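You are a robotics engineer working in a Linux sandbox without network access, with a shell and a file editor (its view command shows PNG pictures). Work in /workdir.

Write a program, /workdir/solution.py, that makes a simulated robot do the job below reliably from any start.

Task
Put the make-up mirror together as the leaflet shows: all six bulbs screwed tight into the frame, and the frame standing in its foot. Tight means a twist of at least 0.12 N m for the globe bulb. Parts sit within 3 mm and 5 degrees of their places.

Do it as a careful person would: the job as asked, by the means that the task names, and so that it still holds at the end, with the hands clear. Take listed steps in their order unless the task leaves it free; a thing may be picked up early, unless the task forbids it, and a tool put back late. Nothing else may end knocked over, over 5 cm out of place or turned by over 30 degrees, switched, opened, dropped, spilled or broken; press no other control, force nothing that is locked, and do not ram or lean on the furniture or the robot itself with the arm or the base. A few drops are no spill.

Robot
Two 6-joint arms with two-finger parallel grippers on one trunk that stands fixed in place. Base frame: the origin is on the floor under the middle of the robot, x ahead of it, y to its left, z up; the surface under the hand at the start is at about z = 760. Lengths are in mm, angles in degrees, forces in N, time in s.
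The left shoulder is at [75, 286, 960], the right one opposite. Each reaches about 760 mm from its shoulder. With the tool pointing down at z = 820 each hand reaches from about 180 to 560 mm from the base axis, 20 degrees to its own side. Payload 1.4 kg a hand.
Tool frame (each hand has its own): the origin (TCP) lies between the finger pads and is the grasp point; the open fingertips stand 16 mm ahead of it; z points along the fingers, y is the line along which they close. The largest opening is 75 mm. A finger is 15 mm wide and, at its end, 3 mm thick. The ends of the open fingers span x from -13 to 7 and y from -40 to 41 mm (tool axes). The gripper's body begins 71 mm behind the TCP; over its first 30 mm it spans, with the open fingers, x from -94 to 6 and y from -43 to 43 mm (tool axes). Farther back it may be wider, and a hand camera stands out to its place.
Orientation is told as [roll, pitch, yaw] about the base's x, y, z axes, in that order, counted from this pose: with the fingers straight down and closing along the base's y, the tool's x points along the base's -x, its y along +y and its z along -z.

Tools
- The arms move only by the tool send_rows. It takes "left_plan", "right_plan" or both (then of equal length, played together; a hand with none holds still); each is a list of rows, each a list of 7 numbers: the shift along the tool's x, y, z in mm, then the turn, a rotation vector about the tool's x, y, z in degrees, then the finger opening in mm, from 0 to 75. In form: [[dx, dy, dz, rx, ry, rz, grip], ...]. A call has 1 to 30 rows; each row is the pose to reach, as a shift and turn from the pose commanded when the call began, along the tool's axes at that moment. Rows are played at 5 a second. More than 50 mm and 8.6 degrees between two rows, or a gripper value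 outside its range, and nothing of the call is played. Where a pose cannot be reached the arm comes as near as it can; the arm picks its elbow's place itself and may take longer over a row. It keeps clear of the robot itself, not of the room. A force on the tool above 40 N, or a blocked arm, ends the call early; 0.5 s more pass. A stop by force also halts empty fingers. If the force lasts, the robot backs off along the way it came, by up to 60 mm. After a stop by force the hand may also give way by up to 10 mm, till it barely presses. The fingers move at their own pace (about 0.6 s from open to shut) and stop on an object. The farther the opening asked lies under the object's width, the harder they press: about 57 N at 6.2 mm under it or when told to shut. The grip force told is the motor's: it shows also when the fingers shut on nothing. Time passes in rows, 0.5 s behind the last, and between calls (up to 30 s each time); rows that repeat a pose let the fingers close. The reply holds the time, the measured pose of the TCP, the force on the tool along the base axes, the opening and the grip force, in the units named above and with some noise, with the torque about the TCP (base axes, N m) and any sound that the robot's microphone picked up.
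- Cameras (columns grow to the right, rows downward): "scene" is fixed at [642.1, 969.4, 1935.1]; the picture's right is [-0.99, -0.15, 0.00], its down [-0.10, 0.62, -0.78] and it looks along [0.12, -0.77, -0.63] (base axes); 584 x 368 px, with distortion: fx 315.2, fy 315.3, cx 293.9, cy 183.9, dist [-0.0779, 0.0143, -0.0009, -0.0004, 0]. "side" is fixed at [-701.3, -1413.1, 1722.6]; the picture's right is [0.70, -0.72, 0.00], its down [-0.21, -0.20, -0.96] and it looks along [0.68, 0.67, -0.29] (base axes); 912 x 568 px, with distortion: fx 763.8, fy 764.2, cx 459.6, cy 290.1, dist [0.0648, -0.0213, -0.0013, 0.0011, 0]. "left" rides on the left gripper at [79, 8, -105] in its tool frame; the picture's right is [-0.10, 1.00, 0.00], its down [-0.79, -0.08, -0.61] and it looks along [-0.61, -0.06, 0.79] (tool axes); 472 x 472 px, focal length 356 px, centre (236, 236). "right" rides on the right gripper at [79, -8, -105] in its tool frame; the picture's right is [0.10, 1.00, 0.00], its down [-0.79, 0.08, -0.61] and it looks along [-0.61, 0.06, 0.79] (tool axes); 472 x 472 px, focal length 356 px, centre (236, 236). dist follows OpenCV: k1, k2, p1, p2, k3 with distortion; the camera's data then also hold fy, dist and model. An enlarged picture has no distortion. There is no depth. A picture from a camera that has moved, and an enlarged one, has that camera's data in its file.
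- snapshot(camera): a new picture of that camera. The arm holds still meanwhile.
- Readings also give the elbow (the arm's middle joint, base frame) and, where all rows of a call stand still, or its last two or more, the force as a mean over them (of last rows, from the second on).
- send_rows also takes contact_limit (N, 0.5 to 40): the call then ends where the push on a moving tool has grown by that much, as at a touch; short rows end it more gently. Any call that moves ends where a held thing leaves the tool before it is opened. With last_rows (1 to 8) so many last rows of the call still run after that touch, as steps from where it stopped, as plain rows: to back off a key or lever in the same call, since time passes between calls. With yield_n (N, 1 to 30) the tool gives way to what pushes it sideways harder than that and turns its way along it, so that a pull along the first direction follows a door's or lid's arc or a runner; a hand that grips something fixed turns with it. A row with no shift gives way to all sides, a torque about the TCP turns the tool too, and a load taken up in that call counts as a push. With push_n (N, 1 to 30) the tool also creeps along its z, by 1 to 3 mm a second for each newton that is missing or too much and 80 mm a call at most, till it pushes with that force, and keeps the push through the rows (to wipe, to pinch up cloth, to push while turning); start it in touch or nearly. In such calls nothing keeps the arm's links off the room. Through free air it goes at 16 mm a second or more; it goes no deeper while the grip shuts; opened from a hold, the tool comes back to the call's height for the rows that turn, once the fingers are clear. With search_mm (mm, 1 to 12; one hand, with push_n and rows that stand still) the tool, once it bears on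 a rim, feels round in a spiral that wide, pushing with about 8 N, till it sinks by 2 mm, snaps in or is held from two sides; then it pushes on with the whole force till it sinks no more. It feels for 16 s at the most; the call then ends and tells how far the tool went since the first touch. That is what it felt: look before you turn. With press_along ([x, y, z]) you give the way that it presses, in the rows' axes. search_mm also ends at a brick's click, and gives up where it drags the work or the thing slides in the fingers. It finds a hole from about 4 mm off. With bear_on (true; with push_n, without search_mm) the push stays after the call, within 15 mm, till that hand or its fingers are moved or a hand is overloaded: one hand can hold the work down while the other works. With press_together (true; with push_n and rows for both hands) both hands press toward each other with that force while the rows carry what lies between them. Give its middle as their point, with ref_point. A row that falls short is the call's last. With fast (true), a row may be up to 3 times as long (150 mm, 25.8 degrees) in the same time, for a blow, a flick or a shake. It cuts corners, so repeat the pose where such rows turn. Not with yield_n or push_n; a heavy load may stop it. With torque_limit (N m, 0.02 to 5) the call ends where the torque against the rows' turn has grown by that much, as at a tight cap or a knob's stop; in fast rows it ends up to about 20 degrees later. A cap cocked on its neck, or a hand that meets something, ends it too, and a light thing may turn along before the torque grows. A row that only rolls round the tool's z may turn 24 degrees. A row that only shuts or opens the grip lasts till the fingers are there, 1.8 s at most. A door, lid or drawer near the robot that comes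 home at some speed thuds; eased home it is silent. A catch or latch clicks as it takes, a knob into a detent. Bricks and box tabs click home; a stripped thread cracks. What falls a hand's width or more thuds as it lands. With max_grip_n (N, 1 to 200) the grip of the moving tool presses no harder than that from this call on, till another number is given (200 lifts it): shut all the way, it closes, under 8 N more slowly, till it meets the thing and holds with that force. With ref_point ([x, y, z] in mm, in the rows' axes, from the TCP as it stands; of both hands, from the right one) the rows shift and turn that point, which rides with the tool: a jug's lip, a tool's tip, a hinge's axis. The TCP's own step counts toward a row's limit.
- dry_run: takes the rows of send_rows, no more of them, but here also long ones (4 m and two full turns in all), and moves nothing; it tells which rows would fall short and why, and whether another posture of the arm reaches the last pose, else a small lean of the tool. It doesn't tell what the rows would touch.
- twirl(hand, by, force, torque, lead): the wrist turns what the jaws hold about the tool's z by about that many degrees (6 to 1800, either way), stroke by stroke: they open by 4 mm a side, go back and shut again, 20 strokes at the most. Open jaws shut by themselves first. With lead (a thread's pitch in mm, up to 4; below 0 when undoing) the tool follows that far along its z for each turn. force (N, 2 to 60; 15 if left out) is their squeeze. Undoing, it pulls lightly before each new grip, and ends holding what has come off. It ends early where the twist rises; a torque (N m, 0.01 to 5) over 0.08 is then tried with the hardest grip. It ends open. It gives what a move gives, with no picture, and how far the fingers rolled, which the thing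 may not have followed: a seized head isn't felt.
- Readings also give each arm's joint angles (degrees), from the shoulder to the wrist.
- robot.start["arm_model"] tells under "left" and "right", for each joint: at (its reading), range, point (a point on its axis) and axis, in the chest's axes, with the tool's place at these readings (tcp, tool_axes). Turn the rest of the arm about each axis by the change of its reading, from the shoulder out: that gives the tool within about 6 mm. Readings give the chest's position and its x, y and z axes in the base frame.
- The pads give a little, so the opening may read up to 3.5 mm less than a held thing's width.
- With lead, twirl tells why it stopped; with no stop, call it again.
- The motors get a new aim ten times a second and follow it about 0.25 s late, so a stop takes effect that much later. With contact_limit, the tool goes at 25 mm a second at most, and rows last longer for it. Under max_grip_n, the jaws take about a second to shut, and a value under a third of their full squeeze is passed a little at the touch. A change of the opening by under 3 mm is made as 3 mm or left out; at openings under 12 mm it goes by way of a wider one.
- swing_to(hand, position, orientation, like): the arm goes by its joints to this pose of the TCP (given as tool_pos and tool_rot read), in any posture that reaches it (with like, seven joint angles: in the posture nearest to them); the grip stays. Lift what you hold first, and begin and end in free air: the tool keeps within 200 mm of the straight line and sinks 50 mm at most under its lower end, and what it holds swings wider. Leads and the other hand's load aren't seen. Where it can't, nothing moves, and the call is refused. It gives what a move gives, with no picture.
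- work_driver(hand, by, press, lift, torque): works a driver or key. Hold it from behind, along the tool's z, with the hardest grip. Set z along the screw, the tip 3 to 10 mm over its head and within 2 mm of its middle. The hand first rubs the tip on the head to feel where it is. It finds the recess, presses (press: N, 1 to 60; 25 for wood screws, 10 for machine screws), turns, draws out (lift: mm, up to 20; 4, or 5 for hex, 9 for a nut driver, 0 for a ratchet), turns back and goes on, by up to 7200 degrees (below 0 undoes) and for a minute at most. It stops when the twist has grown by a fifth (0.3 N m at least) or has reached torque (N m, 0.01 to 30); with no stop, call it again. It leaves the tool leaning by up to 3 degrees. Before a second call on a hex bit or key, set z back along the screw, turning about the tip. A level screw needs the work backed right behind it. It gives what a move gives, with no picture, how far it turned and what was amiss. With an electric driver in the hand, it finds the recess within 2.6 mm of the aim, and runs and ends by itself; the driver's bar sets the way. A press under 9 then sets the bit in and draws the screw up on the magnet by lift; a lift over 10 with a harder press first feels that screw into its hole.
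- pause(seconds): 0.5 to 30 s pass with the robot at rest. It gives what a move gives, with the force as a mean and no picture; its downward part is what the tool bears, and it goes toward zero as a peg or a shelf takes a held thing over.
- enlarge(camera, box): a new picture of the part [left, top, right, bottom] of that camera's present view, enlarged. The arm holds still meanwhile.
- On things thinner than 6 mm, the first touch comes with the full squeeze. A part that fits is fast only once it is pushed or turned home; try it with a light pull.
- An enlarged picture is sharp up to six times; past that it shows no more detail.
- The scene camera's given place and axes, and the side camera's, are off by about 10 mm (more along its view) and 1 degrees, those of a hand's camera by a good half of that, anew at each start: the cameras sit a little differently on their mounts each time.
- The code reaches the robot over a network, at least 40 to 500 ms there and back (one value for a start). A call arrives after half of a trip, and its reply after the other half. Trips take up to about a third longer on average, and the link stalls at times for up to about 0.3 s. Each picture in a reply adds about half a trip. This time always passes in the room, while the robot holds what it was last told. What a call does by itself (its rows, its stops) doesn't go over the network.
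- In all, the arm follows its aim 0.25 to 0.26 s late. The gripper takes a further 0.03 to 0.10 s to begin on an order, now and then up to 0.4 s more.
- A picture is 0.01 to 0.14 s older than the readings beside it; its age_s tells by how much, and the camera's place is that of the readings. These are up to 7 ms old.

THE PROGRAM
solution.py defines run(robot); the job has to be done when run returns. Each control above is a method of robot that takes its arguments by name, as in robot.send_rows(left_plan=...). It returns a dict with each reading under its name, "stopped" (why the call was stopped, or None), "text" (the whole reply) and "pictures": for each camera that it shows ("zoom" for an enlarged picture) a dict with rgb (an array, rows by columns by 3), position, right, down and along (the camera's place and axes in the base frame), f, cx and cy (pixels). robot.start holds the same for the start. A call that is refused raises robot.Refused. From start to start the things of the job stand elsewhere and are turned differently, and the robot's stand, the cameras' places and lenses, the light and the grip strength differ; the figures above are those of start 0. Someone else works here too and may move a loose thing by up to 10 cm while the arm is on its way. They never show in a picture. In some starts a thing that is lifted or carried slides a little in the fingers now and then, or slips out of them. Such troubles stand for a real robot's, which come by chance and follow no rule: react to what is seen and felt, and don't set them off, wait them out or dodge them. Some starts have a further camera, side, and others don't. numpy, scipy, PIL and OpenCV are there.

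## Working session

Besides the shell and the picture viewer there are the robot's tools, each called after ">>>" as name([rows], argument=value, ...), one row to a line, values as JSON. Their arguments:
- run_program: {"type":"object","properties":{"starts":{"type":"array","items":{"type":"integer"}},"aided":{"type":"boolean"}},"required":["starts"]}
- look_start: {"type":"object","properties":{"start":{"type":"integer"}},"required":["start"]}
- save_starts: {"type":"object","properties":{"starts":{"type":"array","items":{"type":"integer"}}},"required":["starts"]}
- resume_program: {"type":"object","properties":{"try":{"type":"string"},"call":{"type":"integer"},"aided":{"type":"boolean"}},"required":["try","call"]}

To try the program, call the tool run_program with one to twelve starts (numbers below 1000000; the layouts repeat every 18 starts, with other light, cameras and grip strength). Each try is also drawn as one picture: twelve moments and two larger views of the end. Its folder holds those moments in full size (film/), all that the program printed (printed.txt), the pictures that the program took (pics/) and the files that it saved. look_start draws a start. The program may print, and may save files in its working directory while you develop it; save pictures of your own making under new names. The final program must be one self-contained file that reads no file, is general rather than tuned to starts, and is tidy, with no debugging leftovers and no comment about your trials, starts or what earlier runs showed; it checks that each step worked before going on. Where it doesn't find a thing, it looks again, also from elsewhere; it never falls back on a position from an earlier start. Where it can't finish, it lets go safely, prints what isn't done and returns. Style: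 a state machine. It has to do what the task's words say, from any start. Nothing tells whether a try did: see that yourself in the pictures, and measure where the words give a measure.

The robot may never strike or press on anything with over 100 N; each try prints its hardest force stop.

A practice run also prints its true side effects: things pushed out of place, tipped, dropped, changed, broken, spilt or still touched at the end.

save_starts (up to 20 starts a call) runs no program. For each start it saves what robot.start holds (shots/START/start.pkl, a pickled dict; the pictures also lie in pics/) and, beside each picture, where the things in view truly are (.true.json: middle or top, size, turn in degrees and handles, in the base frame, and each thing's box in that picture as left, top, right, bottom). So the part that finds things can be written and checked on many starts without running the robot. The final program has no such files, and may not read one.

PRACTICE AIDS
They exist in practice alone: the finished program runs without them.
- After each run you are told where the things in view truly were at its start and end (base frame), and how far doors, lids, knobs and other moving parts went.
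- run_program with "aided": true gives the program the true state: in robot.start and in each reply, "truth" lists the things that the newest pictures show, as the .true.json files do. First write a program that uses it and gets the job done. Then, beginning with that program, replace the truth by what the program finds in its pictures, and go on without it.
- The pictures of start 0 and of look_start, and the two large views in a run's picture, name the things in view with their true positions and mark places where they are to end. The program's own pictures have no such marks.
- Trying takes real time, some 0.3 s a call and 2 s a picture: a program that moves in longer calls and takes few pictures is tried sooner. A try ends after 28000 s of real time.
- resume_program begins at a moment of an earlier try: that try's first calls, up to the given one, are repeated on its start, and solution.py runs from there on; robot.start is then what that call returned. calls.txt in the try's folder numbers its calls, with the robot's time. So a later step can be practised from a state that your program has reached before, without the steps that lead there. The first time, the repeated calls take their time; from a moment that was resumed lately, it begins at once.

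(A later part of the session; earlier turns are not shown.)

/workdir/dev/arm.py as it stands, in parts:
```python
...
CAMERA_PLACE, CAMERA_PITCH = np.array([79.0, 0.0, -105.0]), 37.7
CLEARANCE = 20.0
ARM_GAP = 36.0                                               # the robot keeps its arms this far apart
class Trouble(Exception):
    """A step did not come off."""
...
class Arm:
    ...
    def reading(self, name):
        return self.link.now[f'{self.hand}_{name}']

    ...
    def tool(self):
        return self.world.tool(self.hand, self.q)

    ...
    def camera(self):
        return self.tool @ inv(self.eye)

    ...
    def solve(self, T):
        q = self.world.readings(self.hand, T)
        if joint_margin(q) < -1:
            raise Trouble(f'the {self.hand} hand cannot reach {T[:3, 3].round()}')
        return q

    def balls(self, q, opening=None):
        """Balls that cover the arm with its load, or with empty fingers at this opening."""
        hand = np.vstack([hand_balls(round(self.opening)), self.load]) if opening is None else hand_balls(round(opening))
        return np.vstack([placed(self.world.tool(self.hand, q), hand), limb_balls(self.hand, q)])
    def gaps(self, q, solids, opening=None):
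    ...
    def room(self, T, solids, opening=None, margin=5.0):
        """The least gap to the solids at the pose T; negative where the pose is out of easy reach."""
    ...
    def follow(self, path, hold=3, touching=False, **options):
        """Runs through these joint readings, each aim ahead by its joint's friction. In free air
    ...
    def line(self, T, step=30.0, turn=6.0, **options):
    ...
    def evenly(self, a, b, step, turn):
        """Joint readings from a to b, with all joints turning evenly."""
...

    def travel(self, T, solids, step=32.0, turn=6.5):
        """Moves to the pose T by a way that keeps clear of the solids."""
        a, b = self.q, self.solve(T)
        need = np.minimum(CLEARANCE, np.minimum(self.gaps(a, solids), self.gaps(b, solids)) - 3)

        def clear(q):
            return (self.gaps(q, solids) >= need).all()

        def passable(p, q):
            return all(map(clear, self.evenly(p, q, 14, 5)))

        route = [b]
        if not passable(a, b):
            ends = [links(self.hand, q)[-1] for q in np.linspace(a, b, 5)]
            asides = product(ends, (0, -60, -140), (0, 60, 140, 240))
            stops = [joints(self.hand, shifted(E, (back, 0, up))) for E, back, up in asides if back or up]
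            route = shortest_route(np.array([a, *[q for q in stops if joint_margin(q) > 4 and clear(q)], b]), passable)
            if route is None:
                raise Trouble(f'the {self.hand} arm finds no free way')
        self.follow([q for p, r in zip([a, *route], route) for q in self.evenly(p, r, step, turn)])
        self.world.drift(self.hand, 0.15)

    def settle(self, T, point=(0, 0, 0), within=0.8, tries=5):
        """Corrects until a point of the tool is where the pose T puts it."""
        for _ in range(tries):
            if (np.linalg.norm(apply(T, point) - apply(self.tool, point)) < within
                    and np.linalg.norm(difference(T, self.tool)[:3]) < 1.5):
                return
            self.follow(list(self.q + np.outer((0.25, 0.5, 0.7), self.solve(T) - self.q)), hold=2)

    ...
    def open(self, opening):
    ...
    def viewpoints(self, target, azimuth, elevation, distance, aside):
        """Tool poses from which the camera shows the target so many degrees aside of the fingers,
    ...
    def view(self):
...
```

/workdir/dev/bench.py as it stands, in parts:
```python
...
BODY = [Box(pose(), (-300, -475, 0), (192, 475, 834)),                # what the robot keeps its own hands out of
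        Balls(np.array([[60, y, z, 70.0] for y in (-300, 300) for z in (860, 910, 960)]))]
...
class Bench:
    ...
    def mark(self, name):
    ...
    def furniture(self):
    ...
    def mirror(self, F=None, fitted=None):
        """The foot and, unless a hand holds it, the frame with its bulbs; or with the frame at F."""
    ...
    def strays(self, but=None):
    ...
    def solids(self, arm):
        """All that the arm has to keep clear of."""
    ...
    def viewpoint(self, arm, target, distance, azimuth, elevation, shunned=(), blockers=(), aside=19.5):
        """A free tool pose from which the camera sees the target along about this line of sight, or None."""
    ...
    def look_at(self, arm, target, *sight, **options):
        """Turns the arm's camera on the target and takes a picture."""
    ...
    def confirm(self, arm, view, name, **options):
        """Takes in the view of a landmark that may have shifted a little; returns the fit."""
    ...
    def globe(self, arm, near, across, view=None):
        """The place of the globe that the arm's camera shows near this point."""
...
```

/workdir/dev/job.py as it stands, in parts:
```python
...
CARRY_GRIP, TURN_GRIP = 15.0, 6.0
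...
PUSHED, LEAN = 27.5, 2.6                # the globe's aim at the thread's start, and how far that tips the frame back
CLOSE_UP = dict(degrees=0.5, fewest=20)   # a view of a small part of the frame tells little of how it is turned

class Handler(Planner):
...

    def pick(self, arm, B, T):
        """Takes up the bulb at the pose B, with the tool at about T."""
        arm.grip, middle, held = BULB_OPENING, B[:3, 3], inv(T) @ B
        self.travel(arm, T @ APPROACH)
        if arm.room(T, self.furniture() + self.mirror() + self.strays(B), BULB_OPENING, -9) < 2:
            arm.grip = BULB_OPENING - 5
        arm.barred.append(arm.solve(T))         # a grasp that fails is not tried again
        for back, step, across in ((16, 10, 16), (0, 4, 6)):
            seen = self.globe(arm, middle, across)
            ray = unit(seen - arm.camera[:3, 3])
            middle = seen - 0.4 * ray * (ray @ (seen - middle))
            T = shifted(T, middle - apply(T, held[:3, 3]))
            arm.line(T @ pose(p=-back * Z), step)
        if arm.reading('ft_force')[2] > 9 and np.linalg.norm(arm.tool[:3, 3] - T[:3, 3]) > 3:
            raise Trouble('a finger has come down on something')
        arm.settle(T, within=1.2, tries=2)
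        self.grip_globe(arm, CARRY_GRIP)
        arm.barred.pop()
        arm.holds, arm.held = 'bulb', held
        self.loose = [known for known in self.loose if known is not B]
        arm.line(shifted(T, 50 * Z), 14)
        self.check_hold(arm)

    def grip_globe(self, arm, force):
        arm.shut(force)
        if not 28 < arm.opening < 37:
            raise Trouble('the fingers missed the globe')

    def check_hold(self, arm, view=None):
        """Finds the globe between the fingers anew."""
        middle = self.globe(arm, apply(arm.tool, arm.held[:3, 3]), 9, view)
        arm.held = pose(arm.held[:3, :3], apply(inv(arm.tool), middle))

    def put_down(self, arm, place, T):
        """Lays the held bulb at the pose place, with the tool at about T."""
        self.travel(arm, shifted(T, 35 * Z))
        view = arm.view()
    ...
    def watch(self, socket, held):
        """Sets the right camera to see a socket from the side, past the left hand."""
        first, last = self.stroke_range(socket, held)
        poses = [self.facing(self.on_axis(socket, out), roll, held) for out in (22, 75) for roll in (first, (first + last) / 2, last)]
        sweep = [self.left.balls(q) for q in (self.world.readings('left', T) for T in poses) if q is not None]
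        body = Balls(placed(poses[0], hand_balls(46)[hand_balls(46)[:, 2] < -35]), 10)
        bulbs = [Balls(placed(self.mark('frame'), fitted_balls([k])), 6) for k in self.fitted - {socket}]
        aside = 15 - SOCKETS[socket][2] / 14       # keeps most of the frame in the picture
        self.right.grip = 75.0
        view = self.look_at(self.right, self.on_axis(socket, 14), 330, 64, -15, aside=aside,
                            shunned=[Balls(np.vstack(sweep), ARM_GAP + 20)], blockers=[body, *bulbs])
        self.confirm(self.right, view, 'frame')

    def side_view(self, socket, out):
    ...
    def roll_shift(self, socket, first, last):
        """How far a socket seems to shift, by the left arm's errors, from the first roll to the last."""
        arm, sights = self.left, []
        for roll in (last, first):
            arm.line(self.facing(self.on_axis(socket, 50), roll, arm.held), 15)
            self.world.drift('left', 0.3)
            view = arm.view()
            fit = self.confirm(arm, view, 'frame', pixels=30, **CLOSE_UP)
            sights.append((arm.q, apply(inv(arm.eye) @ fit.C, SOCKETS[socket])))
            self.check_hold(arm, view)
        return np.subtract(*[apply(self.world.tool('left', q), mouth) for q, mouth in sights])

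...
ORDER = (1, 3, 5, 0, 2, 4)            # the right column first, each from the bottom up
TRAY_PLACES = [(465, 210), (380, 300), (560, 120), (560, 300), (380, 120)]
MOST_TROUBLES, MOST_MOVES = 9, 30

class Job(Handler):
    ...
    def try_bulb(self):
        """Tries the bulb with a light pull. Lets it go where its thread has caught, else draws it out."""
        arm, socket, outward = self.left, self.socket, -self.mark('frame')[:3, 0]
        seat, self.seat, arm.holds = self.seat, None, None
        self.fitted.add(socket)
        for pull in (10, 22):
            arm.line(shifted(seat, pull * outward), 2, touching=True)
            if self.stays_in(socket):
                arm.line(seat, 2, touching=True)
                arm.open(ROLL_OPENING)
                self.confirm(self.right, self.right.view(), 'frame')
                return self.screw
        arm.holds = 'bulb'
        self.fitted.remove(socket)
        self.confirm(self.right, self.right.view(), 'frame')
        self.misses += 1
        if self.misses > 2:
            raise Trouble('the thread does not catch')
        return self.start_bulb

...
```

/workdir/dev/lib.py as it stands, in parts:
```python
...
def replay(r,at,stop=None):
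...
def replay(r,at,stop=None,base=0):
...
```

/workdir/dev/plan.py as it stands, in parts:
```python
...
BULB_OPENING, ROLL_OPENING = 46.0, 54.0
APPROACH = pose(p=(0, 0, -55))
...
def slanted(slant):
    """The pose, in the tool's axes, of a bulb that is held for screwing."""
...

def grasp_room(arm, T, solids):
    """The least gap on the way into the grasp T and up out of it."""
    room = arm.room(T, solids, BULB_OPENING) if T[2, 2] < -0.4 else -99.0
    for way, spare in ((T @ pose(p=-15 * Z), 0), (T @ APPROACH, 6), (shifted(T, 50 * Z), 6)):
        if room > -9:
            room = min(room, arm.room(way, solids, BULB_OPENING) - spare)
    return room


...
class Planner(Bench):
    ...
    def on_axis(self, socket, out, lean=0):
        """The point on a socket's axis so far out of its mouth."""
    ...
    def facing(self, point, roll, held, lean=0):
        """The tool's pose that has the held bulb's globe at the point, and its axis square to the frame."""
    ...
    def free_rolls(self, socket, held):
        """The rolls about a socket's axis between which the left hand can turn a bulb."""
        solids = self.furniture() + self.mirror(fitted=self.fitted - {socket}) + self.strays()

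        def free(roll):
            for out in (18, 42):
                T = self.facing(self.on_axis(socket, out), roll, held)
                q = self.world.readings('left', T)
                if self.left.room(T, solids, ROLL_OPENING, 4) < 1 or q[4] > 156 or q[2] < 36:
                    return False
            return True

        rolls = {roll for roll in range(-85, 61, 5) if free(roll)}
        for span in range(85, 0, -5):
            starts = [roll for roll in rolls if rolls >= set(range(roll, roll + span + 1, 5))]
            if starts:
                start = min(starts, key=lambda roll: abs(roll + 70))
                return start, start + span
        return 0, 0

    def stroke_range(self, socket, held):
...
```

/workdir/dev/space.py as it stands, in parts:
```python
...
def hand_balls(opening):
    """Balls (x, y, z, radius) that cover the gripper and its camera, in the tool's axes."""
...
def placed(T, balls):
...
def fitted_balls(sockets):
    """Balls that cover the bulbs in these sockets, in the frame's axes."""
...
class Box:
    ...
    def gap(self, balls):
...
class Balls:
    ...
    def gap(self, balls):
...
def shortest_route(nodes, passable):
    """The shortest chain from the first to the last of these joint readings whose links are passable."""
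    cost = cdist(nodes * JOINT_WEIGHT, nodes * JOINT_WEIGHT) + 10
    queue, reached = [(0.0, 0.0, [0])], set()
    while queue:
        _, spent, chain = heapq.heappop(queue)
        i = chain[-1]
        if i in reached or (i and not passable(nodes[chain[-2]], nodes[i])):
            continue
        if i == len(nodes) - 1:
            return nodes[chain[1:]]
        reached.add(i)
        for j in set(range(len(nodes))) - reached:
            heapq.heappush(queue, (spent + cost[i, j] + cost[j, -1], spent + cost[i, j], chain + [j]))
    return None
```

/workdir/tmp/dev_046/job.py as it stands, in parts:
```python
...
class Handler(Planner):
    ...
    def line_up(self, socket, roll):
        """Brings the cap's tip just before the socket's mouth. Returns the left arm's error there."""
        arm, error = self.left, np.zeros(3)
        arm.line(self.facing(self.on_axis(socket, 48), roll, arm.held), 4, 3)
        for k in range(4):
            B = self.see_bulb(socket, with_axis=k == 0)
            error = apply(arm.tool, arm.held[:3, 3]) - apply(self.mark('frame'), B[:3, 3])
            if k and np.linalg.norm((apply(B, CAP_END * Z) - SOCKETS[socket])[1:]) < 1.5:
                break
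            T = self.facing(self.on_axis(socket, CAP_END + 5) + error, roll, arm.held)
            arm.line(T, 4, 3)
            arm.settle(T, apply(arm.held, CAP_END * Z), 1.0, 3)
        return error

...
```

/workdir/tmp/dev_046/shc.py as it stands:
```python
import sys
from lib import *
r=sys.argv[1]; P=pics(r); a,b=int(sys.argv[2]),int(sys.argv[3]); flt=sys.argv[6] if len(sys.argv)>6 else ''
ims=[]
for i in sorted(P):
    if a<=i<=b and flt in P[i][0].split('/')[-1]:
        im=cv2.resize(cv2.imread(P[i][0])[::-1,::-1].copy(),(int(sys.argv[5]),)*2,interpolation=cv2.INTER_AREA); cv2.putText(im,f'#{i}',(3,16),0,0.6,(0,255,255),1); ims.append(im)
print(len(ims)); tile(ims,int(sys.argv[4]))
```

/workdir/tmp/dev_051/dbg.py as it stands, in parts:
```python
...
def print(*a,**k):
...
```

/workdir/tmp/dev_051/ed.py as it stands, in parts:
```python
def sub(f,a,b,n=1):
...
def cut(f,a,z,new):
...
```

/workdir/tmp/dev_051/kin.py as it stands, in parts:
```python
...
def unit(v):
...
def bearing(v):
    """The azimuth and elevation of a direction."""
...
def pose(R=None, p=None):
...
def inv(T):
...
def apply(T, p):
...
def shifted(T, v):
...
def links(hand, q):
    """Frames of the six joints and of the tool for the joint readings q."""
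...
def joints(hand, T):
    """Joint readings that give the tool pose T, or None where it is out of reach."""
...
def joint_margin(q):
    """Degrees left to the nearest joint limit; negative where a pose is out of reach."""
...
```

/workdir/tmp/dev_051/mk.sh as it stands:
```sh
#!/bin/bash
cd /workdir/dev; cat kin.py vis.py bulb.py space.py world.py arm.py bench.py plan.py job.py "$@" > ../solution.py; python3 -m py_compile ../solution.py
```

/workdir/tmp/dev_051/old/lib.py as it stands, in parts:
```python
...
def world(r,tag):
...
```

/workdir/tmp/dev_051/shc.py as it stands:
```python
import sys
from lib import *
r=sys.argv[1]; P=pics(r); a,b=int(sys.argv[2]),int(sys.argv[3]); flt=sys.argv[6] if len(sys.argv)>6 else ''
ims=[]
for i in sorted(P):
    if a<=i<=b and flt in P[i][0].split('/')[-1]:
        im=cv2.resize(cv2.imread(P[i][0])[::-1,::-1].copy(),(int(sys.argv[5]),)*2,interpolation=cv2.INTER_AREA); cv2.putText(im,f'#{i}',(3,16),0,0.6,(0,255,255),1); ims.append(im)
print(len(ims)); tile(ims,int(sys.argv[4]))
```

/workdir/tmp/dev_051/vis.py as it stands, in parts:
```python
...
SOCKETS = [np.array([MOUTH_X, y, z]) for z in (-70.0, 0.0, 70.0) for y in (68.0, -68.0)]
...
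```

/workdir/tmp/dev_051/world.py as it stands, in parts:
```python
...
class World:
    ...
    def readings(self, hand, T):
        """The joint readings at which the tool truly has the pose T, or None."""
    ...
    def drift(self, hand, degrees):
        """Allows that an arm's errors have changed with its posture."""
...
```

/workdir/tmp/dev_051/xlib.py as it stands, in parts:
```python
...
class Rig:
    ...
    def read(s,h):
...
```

```bash
cd /workdir/dev; cp -r /workdir/dev /workdir/tmp/dev_cur 2>/dev/null; cat > t56.py <<'E'
from lib import *
import collections
j=replay('55_54',213); j.right.barred=[]
for socket in ORDER:
    j.fitted=set(ORDER[:ORDER.index(socket)]); held=slanted(28)
    first,last=j.stroke_range(socket,held)
    poses=[j.facing(j.on_axis(socket,out),roll,held) for out in (22,75) for roll in (first,(first+last)/2,last)]
    sweep=np.vstack([j.left.balls(q) for q in (j.world.readings('left',T) for T in poses) if q is not None])
    body=Balls(placed(poses[0],hand_balls(46)[hand_balls(46)[:,2]<-35]),10)
    bulbs=[Balls(placed(j.mark('frame'),fitted_balls([k])),6) for k in j.fitted-{socket}]
    arm=j.right; target=j.on_axis(socket,14); solids=j.solids(arm)+[Balls(sweep,ARM_GAP+20)]; res=[]; cnt=collections.Counter()
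    for T in arm.viewpoints(target,64,-15,330,15-SOCKETS[socket][2]/14):
        q=j.world.readings('right',T)
        if joint_margin(q)<=5: cnt['joint']+=1; continue
        sight=np.column_stack([np.linspace(target,apply(T,CAMERA_PLACE),30)[3:],np.full(27,5.0)])
        if min(b.gap(sight) for b in [body,*bulbs])<=0: cnt['blocked']+=1; continue
        g=arm.gaps(q,solids); cnt[int(g.argmin())-len(solids)]+=1
        res.append((round(g.min()),int(g.argmin())-len(solids),round(g[-1]),round(g[-2]),round(g[:-2].min()),bearing(target-apply(T,CAMERA_PLACE)).round().tolist(),round(np.linalg.norm(target-apply(T,CAMERA_PLACE)))))
    print(socket,cnt,len(solids)); print('   ',sorted(res,reverse=True)[:4]); print('   ',sorted([r for r in res if r[4]>25],key=lambda r:-r[2])[:4])
E
python3 t56.py; python3 shc.py 55_71 283 307 4 440 left
```

```text
1 Counter({'joint': 1730, -1: 478, 'blocked': 122, -18: 7, -17: 2, -14: 1}) 18
    [(24, -1, 24, 395, 36, [54.0, -7.0], 380), (19, -1, 19, 374, 58, [64.0, -7.0], 330), (16, -1, 16, 355, 16, [54.0, 1.0], 330), (15, -1, 15, 366, 44, [54.0, -7.0], 330)]
    [(24, -1, 24, 395, 36, [54.0, -7.0], 380), (19, -1, 19, 374, 58, [64.0, -7.0], 330), (15, -1, 15, 366, 44, [54.0, -7.0], 330), (13, -1, 13, 381, 30, [44.0, -7.0], 379)]
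3 Counter({'joint': 1771, -1: 453, 'blocked': 107, -17: 9}) 18
    [(24, -1, 24, 358, 28, [54.0, 9.0], 330), (15, -1, 15, 373, 38, [44.0, 1.0], 380), (13, -1, 13, 357, 65, [54.0, 1.0], 330), (2, -1, 2, 369, 83, [64.0, 1.0], 330)]
    [(24, -1, 24, 358, 28, [54.0, 9.0], 330), (15, -1, 15, 373, 38, [44.0, 1.0], 380), (13, -1, 13, 357, 65, [54.0, 1.0], 330), (2, -1, 2, 369, 83, [64.0, 1.0], 330)]
5 Counter({'joint': 1853, -1: 360, 'blocked': 121, -17: 6}) 18
    [(38, -1, 38, 358, 62, [64.0, 17.0], 330), (33, -1, 33, 368, 87, [64.0, 9.0], 330), (30, -1, 30, 344, 47, [54.0, 17.0], 330), (25, -1, 25, 363, 80, [64.0, 9.0], 330)]
    [(38, -1, 38, 358, 62, [64.0, 17.0], 330), (33, -1, 33, 368, 87, [64.0, 9.0], 330), (30, -1, 30, 344, 47, [54.0, 17.0], 330), (25, -1, 25, 363, 80, [64.0, 9.0], 330)]
0 Counter({'joint': 1410, -1: 561, 'blocked': 319, -14: 16, -17: 16, -18: 9, -8: 3, -10: 3, -15: 1, -16: 1, -13: 1}) 18
    [(66, -1, 66, 341, 86, [74.0, -15.0], 446), (57, -18, 71, 341, 57, [64.0, -7.0], 446), (52, -1, 52, 298, 60, [74.0, -7.0], 380), (52, -18, 59, 333, 52, [64.0, -7.0], 446)]
    [(57, -18, 71, 341, 57, [64.0, -7.0], 446), (41, -18, 66, 292, 41, [64.0, 1.0], 380), (66, -1, 66, 341, 86, [74.0, -15.0], 446), (52, -18, 59, 333, 52, [64.0, -7.0], 446)]
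2 Counter({'joint': 1463, -1: 624, 'blocked': 188, -17: 36, -8: 12, -14: 12, -18: 4, -10: 1}) 18
    [(81, -14, 84, 295, 81, [74.0, 1.0], 380), (80, -17, 87, 334, 80, [64.0, -7.0], 446), (80, -17, 84, 346, 80, [74.0, -15.0], 446), (78, -18, 81, 290, 78, [64.0, 1.0], 380)]
    [(57, -18, 111, 338, 57, [64.0, 1.0], 446), (27, -14, 95, 298, 27, [74.0, 9.0], 380), (76, -14, 88, 300, 76, [74.0, 1.0], 380), (80, -17, 87, 334, 80, [64.0, -7.0], 446)]
4 Counter({'joint': 1552, -1: 552, 'blocked': 170, -17: 38, -8: 21, -14: 3, -10: 3, -18: 1}) 18
    [(82, -1, 82, 281, 86, [64.0, 9.0], 380), (82, -8, 94, 294, 82, [74.0, 9.0], 379), (80, -17, 104, 341, 80, [64.0, 1.0], 446), (80, -17, 99, 361, 80, [74.0, -7.0], 446)]
    [(65, -18, 130, 336, 65, [64.0, 9.0], 446), (55, -17, 123, 331, 55, [64.0, 9.0], 446), (27, -17, 106, 311, 27, [54.0, 9.0], 446), (80, -17, 104, 341, 80, [64.0, 1.0], 446)]
8
```

View /workdir/tmp/a.png

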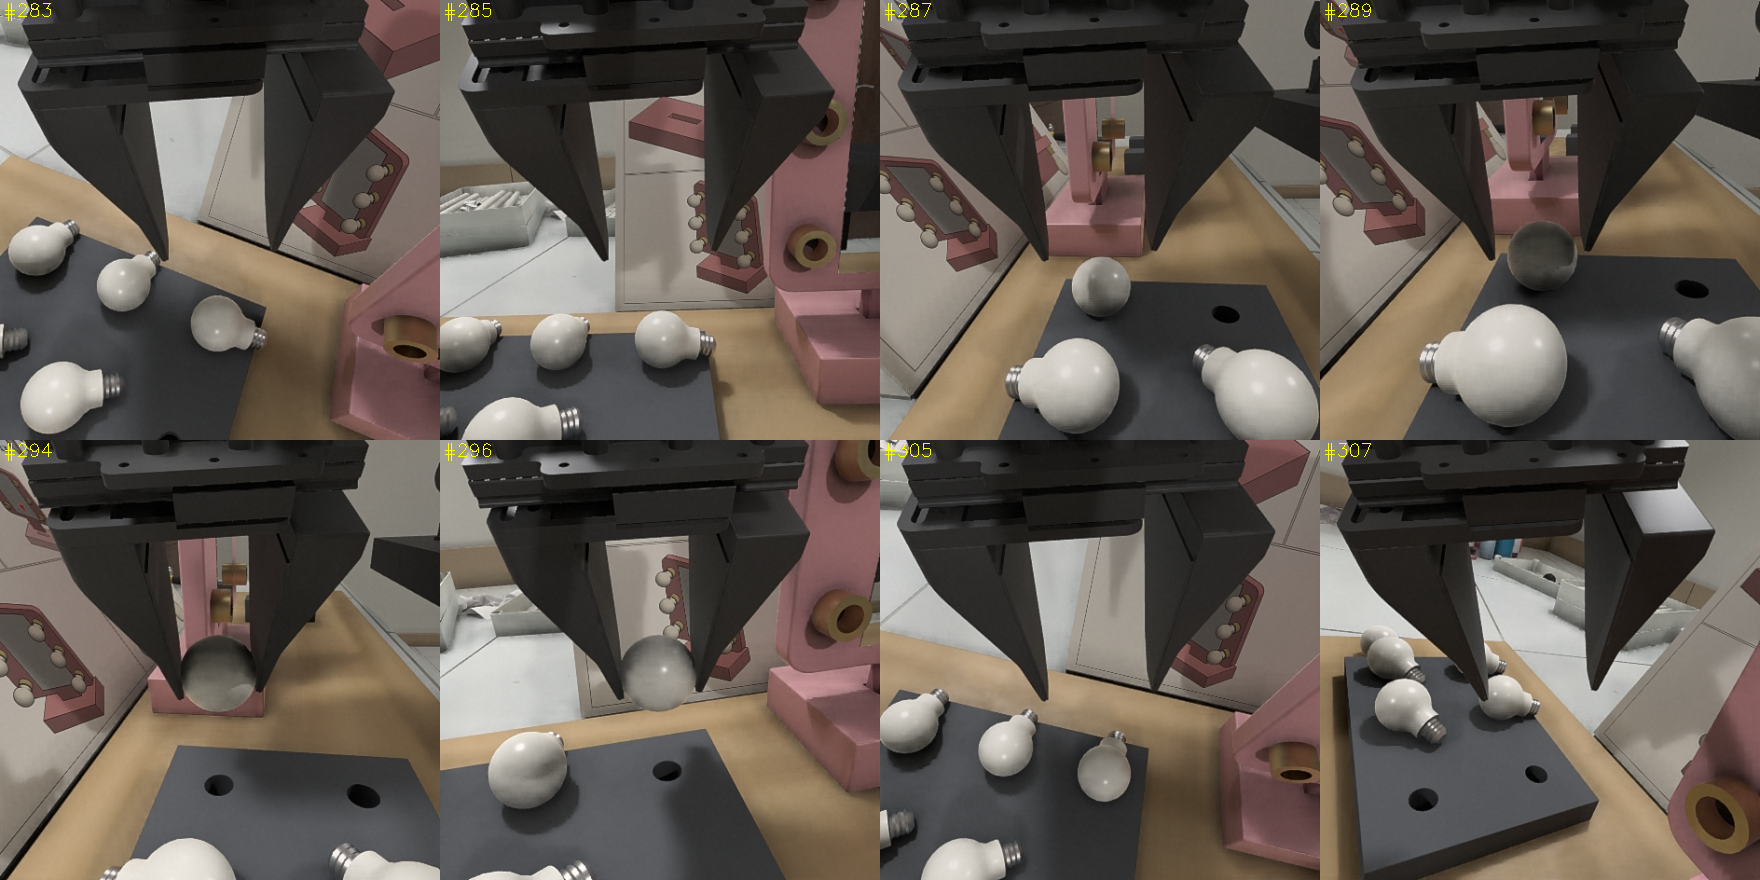

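```bash
cd /workdir/dev; python3 - <<'E'
exec(open('ed.py').read())
cut('arm.py',"    def travel(self, T, solids","    def settle(",'''    def route(self, a, b, solids, clearance):
        """Joint readings by which the arm gets from a to b clear of the solids, or None."""
        need = np.minimum(clearance, np.minimum(self.gaps(a, solids), self.gaps(b, solids)) - 3)

        def clear(q):
            return (self.gaps(q, solids) >= need).all()

        def passable(p, q):
            return all(map(clear, self.evenly(p, q, 14, 5)))

        if passable(a, b):
            return [b]
        ends = [links(self.hand, q)[-1] for q in np.linspace(a, b, 5)]
        asides = product(ends, (0, -60, -140), (0, 60, 140, 240))
        stops = [joints(self.hand, shifted(E, (back, 0, up))) for E, back, up in asides if back or up]
        return shortest_route(np.array([a, *[q for q in stops if joint_margin(q) > 4 and clear(q)], b]), passable)

    def travel(self, T, solids, step=32.0, turn=6.5):
        """Moves to the pose T by a way that keeps clear of the solids."""
        a, b = self.q, self.solve(T)
        route = self.route(a, b, solids, CLEARANCE) or self.route(a, b, solids, CLEARANCE / 2)
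        if route is None:
            raise Trouble(f'the {self.hand} arm finds no free way')
        self.follow([q for p, r in zip([a, *route], route) for q in self.evenly(p, r, step, turn)])
        self.world.drift(self.hand, 0.15)

''')
sub('space.py',"return nodes[chain[1:]]","return list(nodes[chain[1:]])")
sub('plan.py',"solids = self.furniture() + self.mirror(fitted=self.fitted - {socket}) + self.strays()","solids = self.furniture()[len(BODY):] + self.mirror(fitted=self.fitted - {socket}) + self.strays()")
sub('plan.py',"for out in (18, 42):","for out in (18, 40):")
sub('plan.py','''def grasp_room(arm''','''def pad_margin(middle):
    """How far a globe's middle, in the tool's axes, lies inside the outline of the fingers."""
    x, _, z = middle
    return min(5 - x, 16.5 - z, 0.71 * (x + 8) - 0.7 * (z - 16))


def grasp_room(arm''')
sub('job.py',"fewest=20)","fewest=16)")
sub('job.py',"self.on_axis(socket, 50), roll","self.on_axis(socket, 48), roll")
sub('job.py',"for pull in (10, 22):","for pull in (10, 20):")
cut('job.py',"    def pick(self","    def grip_globe(",'''    def pick(self, arm, B, T):
        """Takes up the bulb at the pose B, with the tool at about T."""
        arm.grip, middle, held = BULB_OPENING, B[:3, 3], inv(T) @ B
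        self.travel(arm, T @ APPROACH)
        roomy = arm.room(T, self.furniture() + self.mirror() + self.strays(B), BULB_OPENING, -9) > 2
        arm.grip = opening = BULB_OPENING if roomy else BULB_OPENING - 5
        arm.barred.append(arm.solve(T))         # a grasp that fails is not tried again
        middle, T = self.home_in(arm, middle, 16, T, held)
        arm.line(T @ pose(p=-16 * Z), 10)
        for margin in (3.5, 3, 1.5):
            middle, T = self.home_in(arm, middle, 6, T, held)
            arm.line(T, 4)
            if arm.reading('ft_force')[2] > 9 and np.linalg.norm(arm.tool[:3, 3] - T[:3, 3]) > 3:
                raise Trouble('a finger has come down on something')
            arm.settle(T, within=1.2, tries=2)
            self.grip_globe(arm, CARRY_GRIP)
            middle = self.globe(arm, middle, 9)
            if pad_margin(apply(inv(arm.tool), middle)) > margin:
                break
            arm.open(opening)
        else:
            raise Trouble('the globe does not come well between the fingers')
        arm.barred.pop()
        arm.holds, arm.held = 'bulb', held
        self.loose = [known for known in self.loose if known is not B]
        arm.line(shifted(T, 50 * Z), 14)
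        self.check_hold(arm)

    def home_in(self, arm, middle, across, T, held):
        """Finds a globe anew; returns its middle, and the grasp T shifted to it."""
        seen = self.globe(arm, middle, across)
        ray = unit(seen - arm.camera[:3, 3])
        middle = seen - 0.4 * ray * (ray @ (seen - middle))
        return middle, shifted(T, middle - apply(T, held[:3, 3]))

''')
sub('job.py',"""        sweep = [self.left.balls(q) for q in (self.world.readings('left', T) for T in poses) if q is not None]
""","""        sweep = np.vstack([self.left.balls(q) for q in (self.world.readings('left', T) for T in poses) if q is not None])
""")
sub('job.py',"""        view = self.look_at(self.right, self.on_axis(socket, 14), 330, 64, -15, aside=aside,
                            shunned=[Balls(np.vstack(sweep), ARM_GAP + 20)], blockers=[body, *bulbs])
        self.confirm(self.right, view, 'frame')
""","""        for spare in (20, 5, -12):
            T = self.viewpoint(self.right, self.on_axis(socket, 14), 330, 64, -15,
                               [Balls(sweep, ARM_GAP + spare)], [body, *bulbs], aside)
            if T is not None:
                self.travel(self.right, T)
                self.confirm(self.right, self.right.view(), 'frame')
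                return
        raise Trouble('the right camera gets no view of the socket')
""")
sub('job.py',"MOST_TROUBLES, MOST_MOVES = 9, 30","MOST_TROUBLES, MOST_MOVES = 12, 30")
E
sed -n 1,60p bulb.py | head -5; cat mock.py; cat t39.py | head -50
```

```text
# ---------------------------------------------------------------- bulbs

NECK, NECK_END, CAP, THREAD_END = 9.4, 22.0, 6.3, 31.0
import sys,pickle,json,runpy,os
from kin import *
class Mock:
    class Refused(Exception): pass
    def __init__(s,n):
        s.start=pickle.load(open(f'/workdir/shots/{n}/start.pkl','rb'))
        seen={}
        for c in s.start['pictures']:
            for t in json.load(open(f'/workdir/shots/{n}/pics/000_{c}.true.json'))['things']: seen[(t['name'],tuple(t['centre']))]=t
        s.start['truth']=list(seen.values())
        s.st={k:v for k,v in s.start.items() if k!='arm_model'}
        s.T={h:pose(Rotation.from_euler('xyz',s.st[h+'_tool_rot'],degrees=True).as_matrix()@DOWN,s.st[h+'_tool_pos']) for h in('left','right')}
    def rep(s,pics={}):
        for h,T in s.T.items():
            s.st[h+'_tool_pos']=list(T[:3,3]); s.st[h+'_tool_rot']=list(Rotation.from_matrix(T[:3,:3]@DOWN.T).as_euler('xyz',degrees=True))
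            q=joints(h,T)
            if q is not None: s.st[h+'_joint angles']=list(np.insert(q,2,0))
        return {**s.st,'pictures':pics}
    def send_rows(s,left_plan=None,right_plan=None,**kw):
        for h,pl in(('left',left_plan),('right',right_plan)):
            if pl:
                assert len(pl)<=30
                T0=s.T[h]
                for r in pl:
                    T=T0@pose(from_rotvec(r[3:6]),r[:3])
                    if joint_margin(joints(h,T))<0: print('MOCK unreachable',h,T[:3,3],joints(h,T))
                    s.T[h]=T; s.st[h+'_opening']=r[6]
        return s.rep()
    def snapshot(s,camera): return s.rep({camera:s.start['pictures'][camera]})
    def enlarge(s,camera,box): return s.rep({'zoom':s.start['pictures'][camera]})
    def pause(s,**k): return s.rep()
    def twirl(s,**k): return s.rep()
os.chdir('/workdir/tmp')
runpy.run_path('/workdir/solution.py')['run'](Mock(int(sys.argv[1])))
from lib import *
import re
import lib
def mk(pen,gap):
    def roundness(view, middles, count=32):
        distance = np.linalg.norm(middles, axis=1)[:, None, None]
        toward = middles[:, None] / distance
        side = np.cross(toward, Y)
        side /= np.linalg.norm(side, axis=-1, keepdims=True)
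        a = np.arange(count)[:, None] * 2 * np.pi / count
        rim = (np.cos(a) * side + np.sin(a) * np.cross(toward, side)) * GLOBE / np.sqrt(1 - (GLOBE / distance) ** 2)
        uv = view.project(middles[:, None] + rim)
        t = np.roll(uv, -1, 1) - np.roll(uv, 1, 1)
        n = t[..., ::-1] * [1, -1] / (np.linalg.norm(t, axis=-1, keepdims=True) + 1e-9)
        shown = view.shows(uv)
        sg=np.sign(((uv-uv.mean(1,keepdims=True))*n).sum(-1,keepdims=True))
        e=view.edginess(uv, n)-pen*view.edginess(uv+gap*n*sg,n)
        return (e * shown).sum(1) / np.maximum(shown.sum(1), 0.6 * count)
    return roundness
def cases():
    out=[]
    for r in ['46_20','46_23','46_24','46_25','46_36','46_37','49_25','39_18','39_19','39_21','39_22']:
        T=open(rundir(r)+'/dbg.txt').read().split('\n'); P=pics(r); C=cams(r)
        blocks=[]
        for l in T:
            m=re.match(r'\s+#(\d+) picked',l)
            if m: blocks.append([int(m.group(1)),[],[]])
            m=re.match(r'\s+#(\d+) bulb .* hold \[([^]]*)\]',l)
            if m and blocks: blocks[-1][1].append([float(x) for x in m.group(2).split()]); blocks[-1][2].append(int(m.group(1)))
        for i,H,I in blocks:
            if len(H)>=3 and np.std(H[:4],0).max()<0.9:
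                h=np.median(H[:4],0)
                for k in sorted(C):
                    if i<=k<=I[:4][-1] and C[k]['hand']=='left': out.append((r,k,sight(r,k,P,C)[0],C[k]['eye'],h))
    return out
if __name__=='__main__':
    CS=cases(); print(len(CS))
    for pen,gap in ((0,4),(0.3,4),(0.5,4),(0.7,4),(0.5,3),(0.5,5),(0.7,5),(1,4)):
        lib.roundness=mk(pen,gap); E=[]
        for r,k,v,eye,h in CS:
            for d in (-4,4):
                t=apply(eye,h); m=find_globe(v,t+unit(t)*d,9,8,0.0); e=m-t
                E.append((e@unit(t),np.linalg.norm(np.cross(e,unit(t))),lib.roundness(v,m[None])[0]))
        E=np.array(E); print(pen,gap,'range',np.percentile(E[:,0],[0,2,10,50,90,98,100]),'across',np.percentile(E[:,1],[50,90,98,100]),'score',np.percentile(E[:,2],[0,2,10,50]),flush=True)
```

```bash
cd /workdir/dev && cat mk.sh && ./mk.sh dbg.py dbg2.py && wc -l *.py | tail -n 80 | grep -E "kin|vis|bulb|space|world|arm|bench|plan|job|dbg" && python3 -c "
import ast;ast.parse(open('/workdir/solution.py').read());print('ok')"
```

```text
#!/bin/bash
cd /workdir/dev; cat kin.py vis.py bulb.py space.py world.py arm.py bench.py plan.py job.py "$@" > ../solution.py; python3 -m py_compile ../solution.py
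   651 job.py
   138 kin.py
   161 plan.py
    74 space.py
    34 t_kin.py
    26 t_vis.py
   315 vis.py
    51 vis0.py
    73 world.py
ok
```

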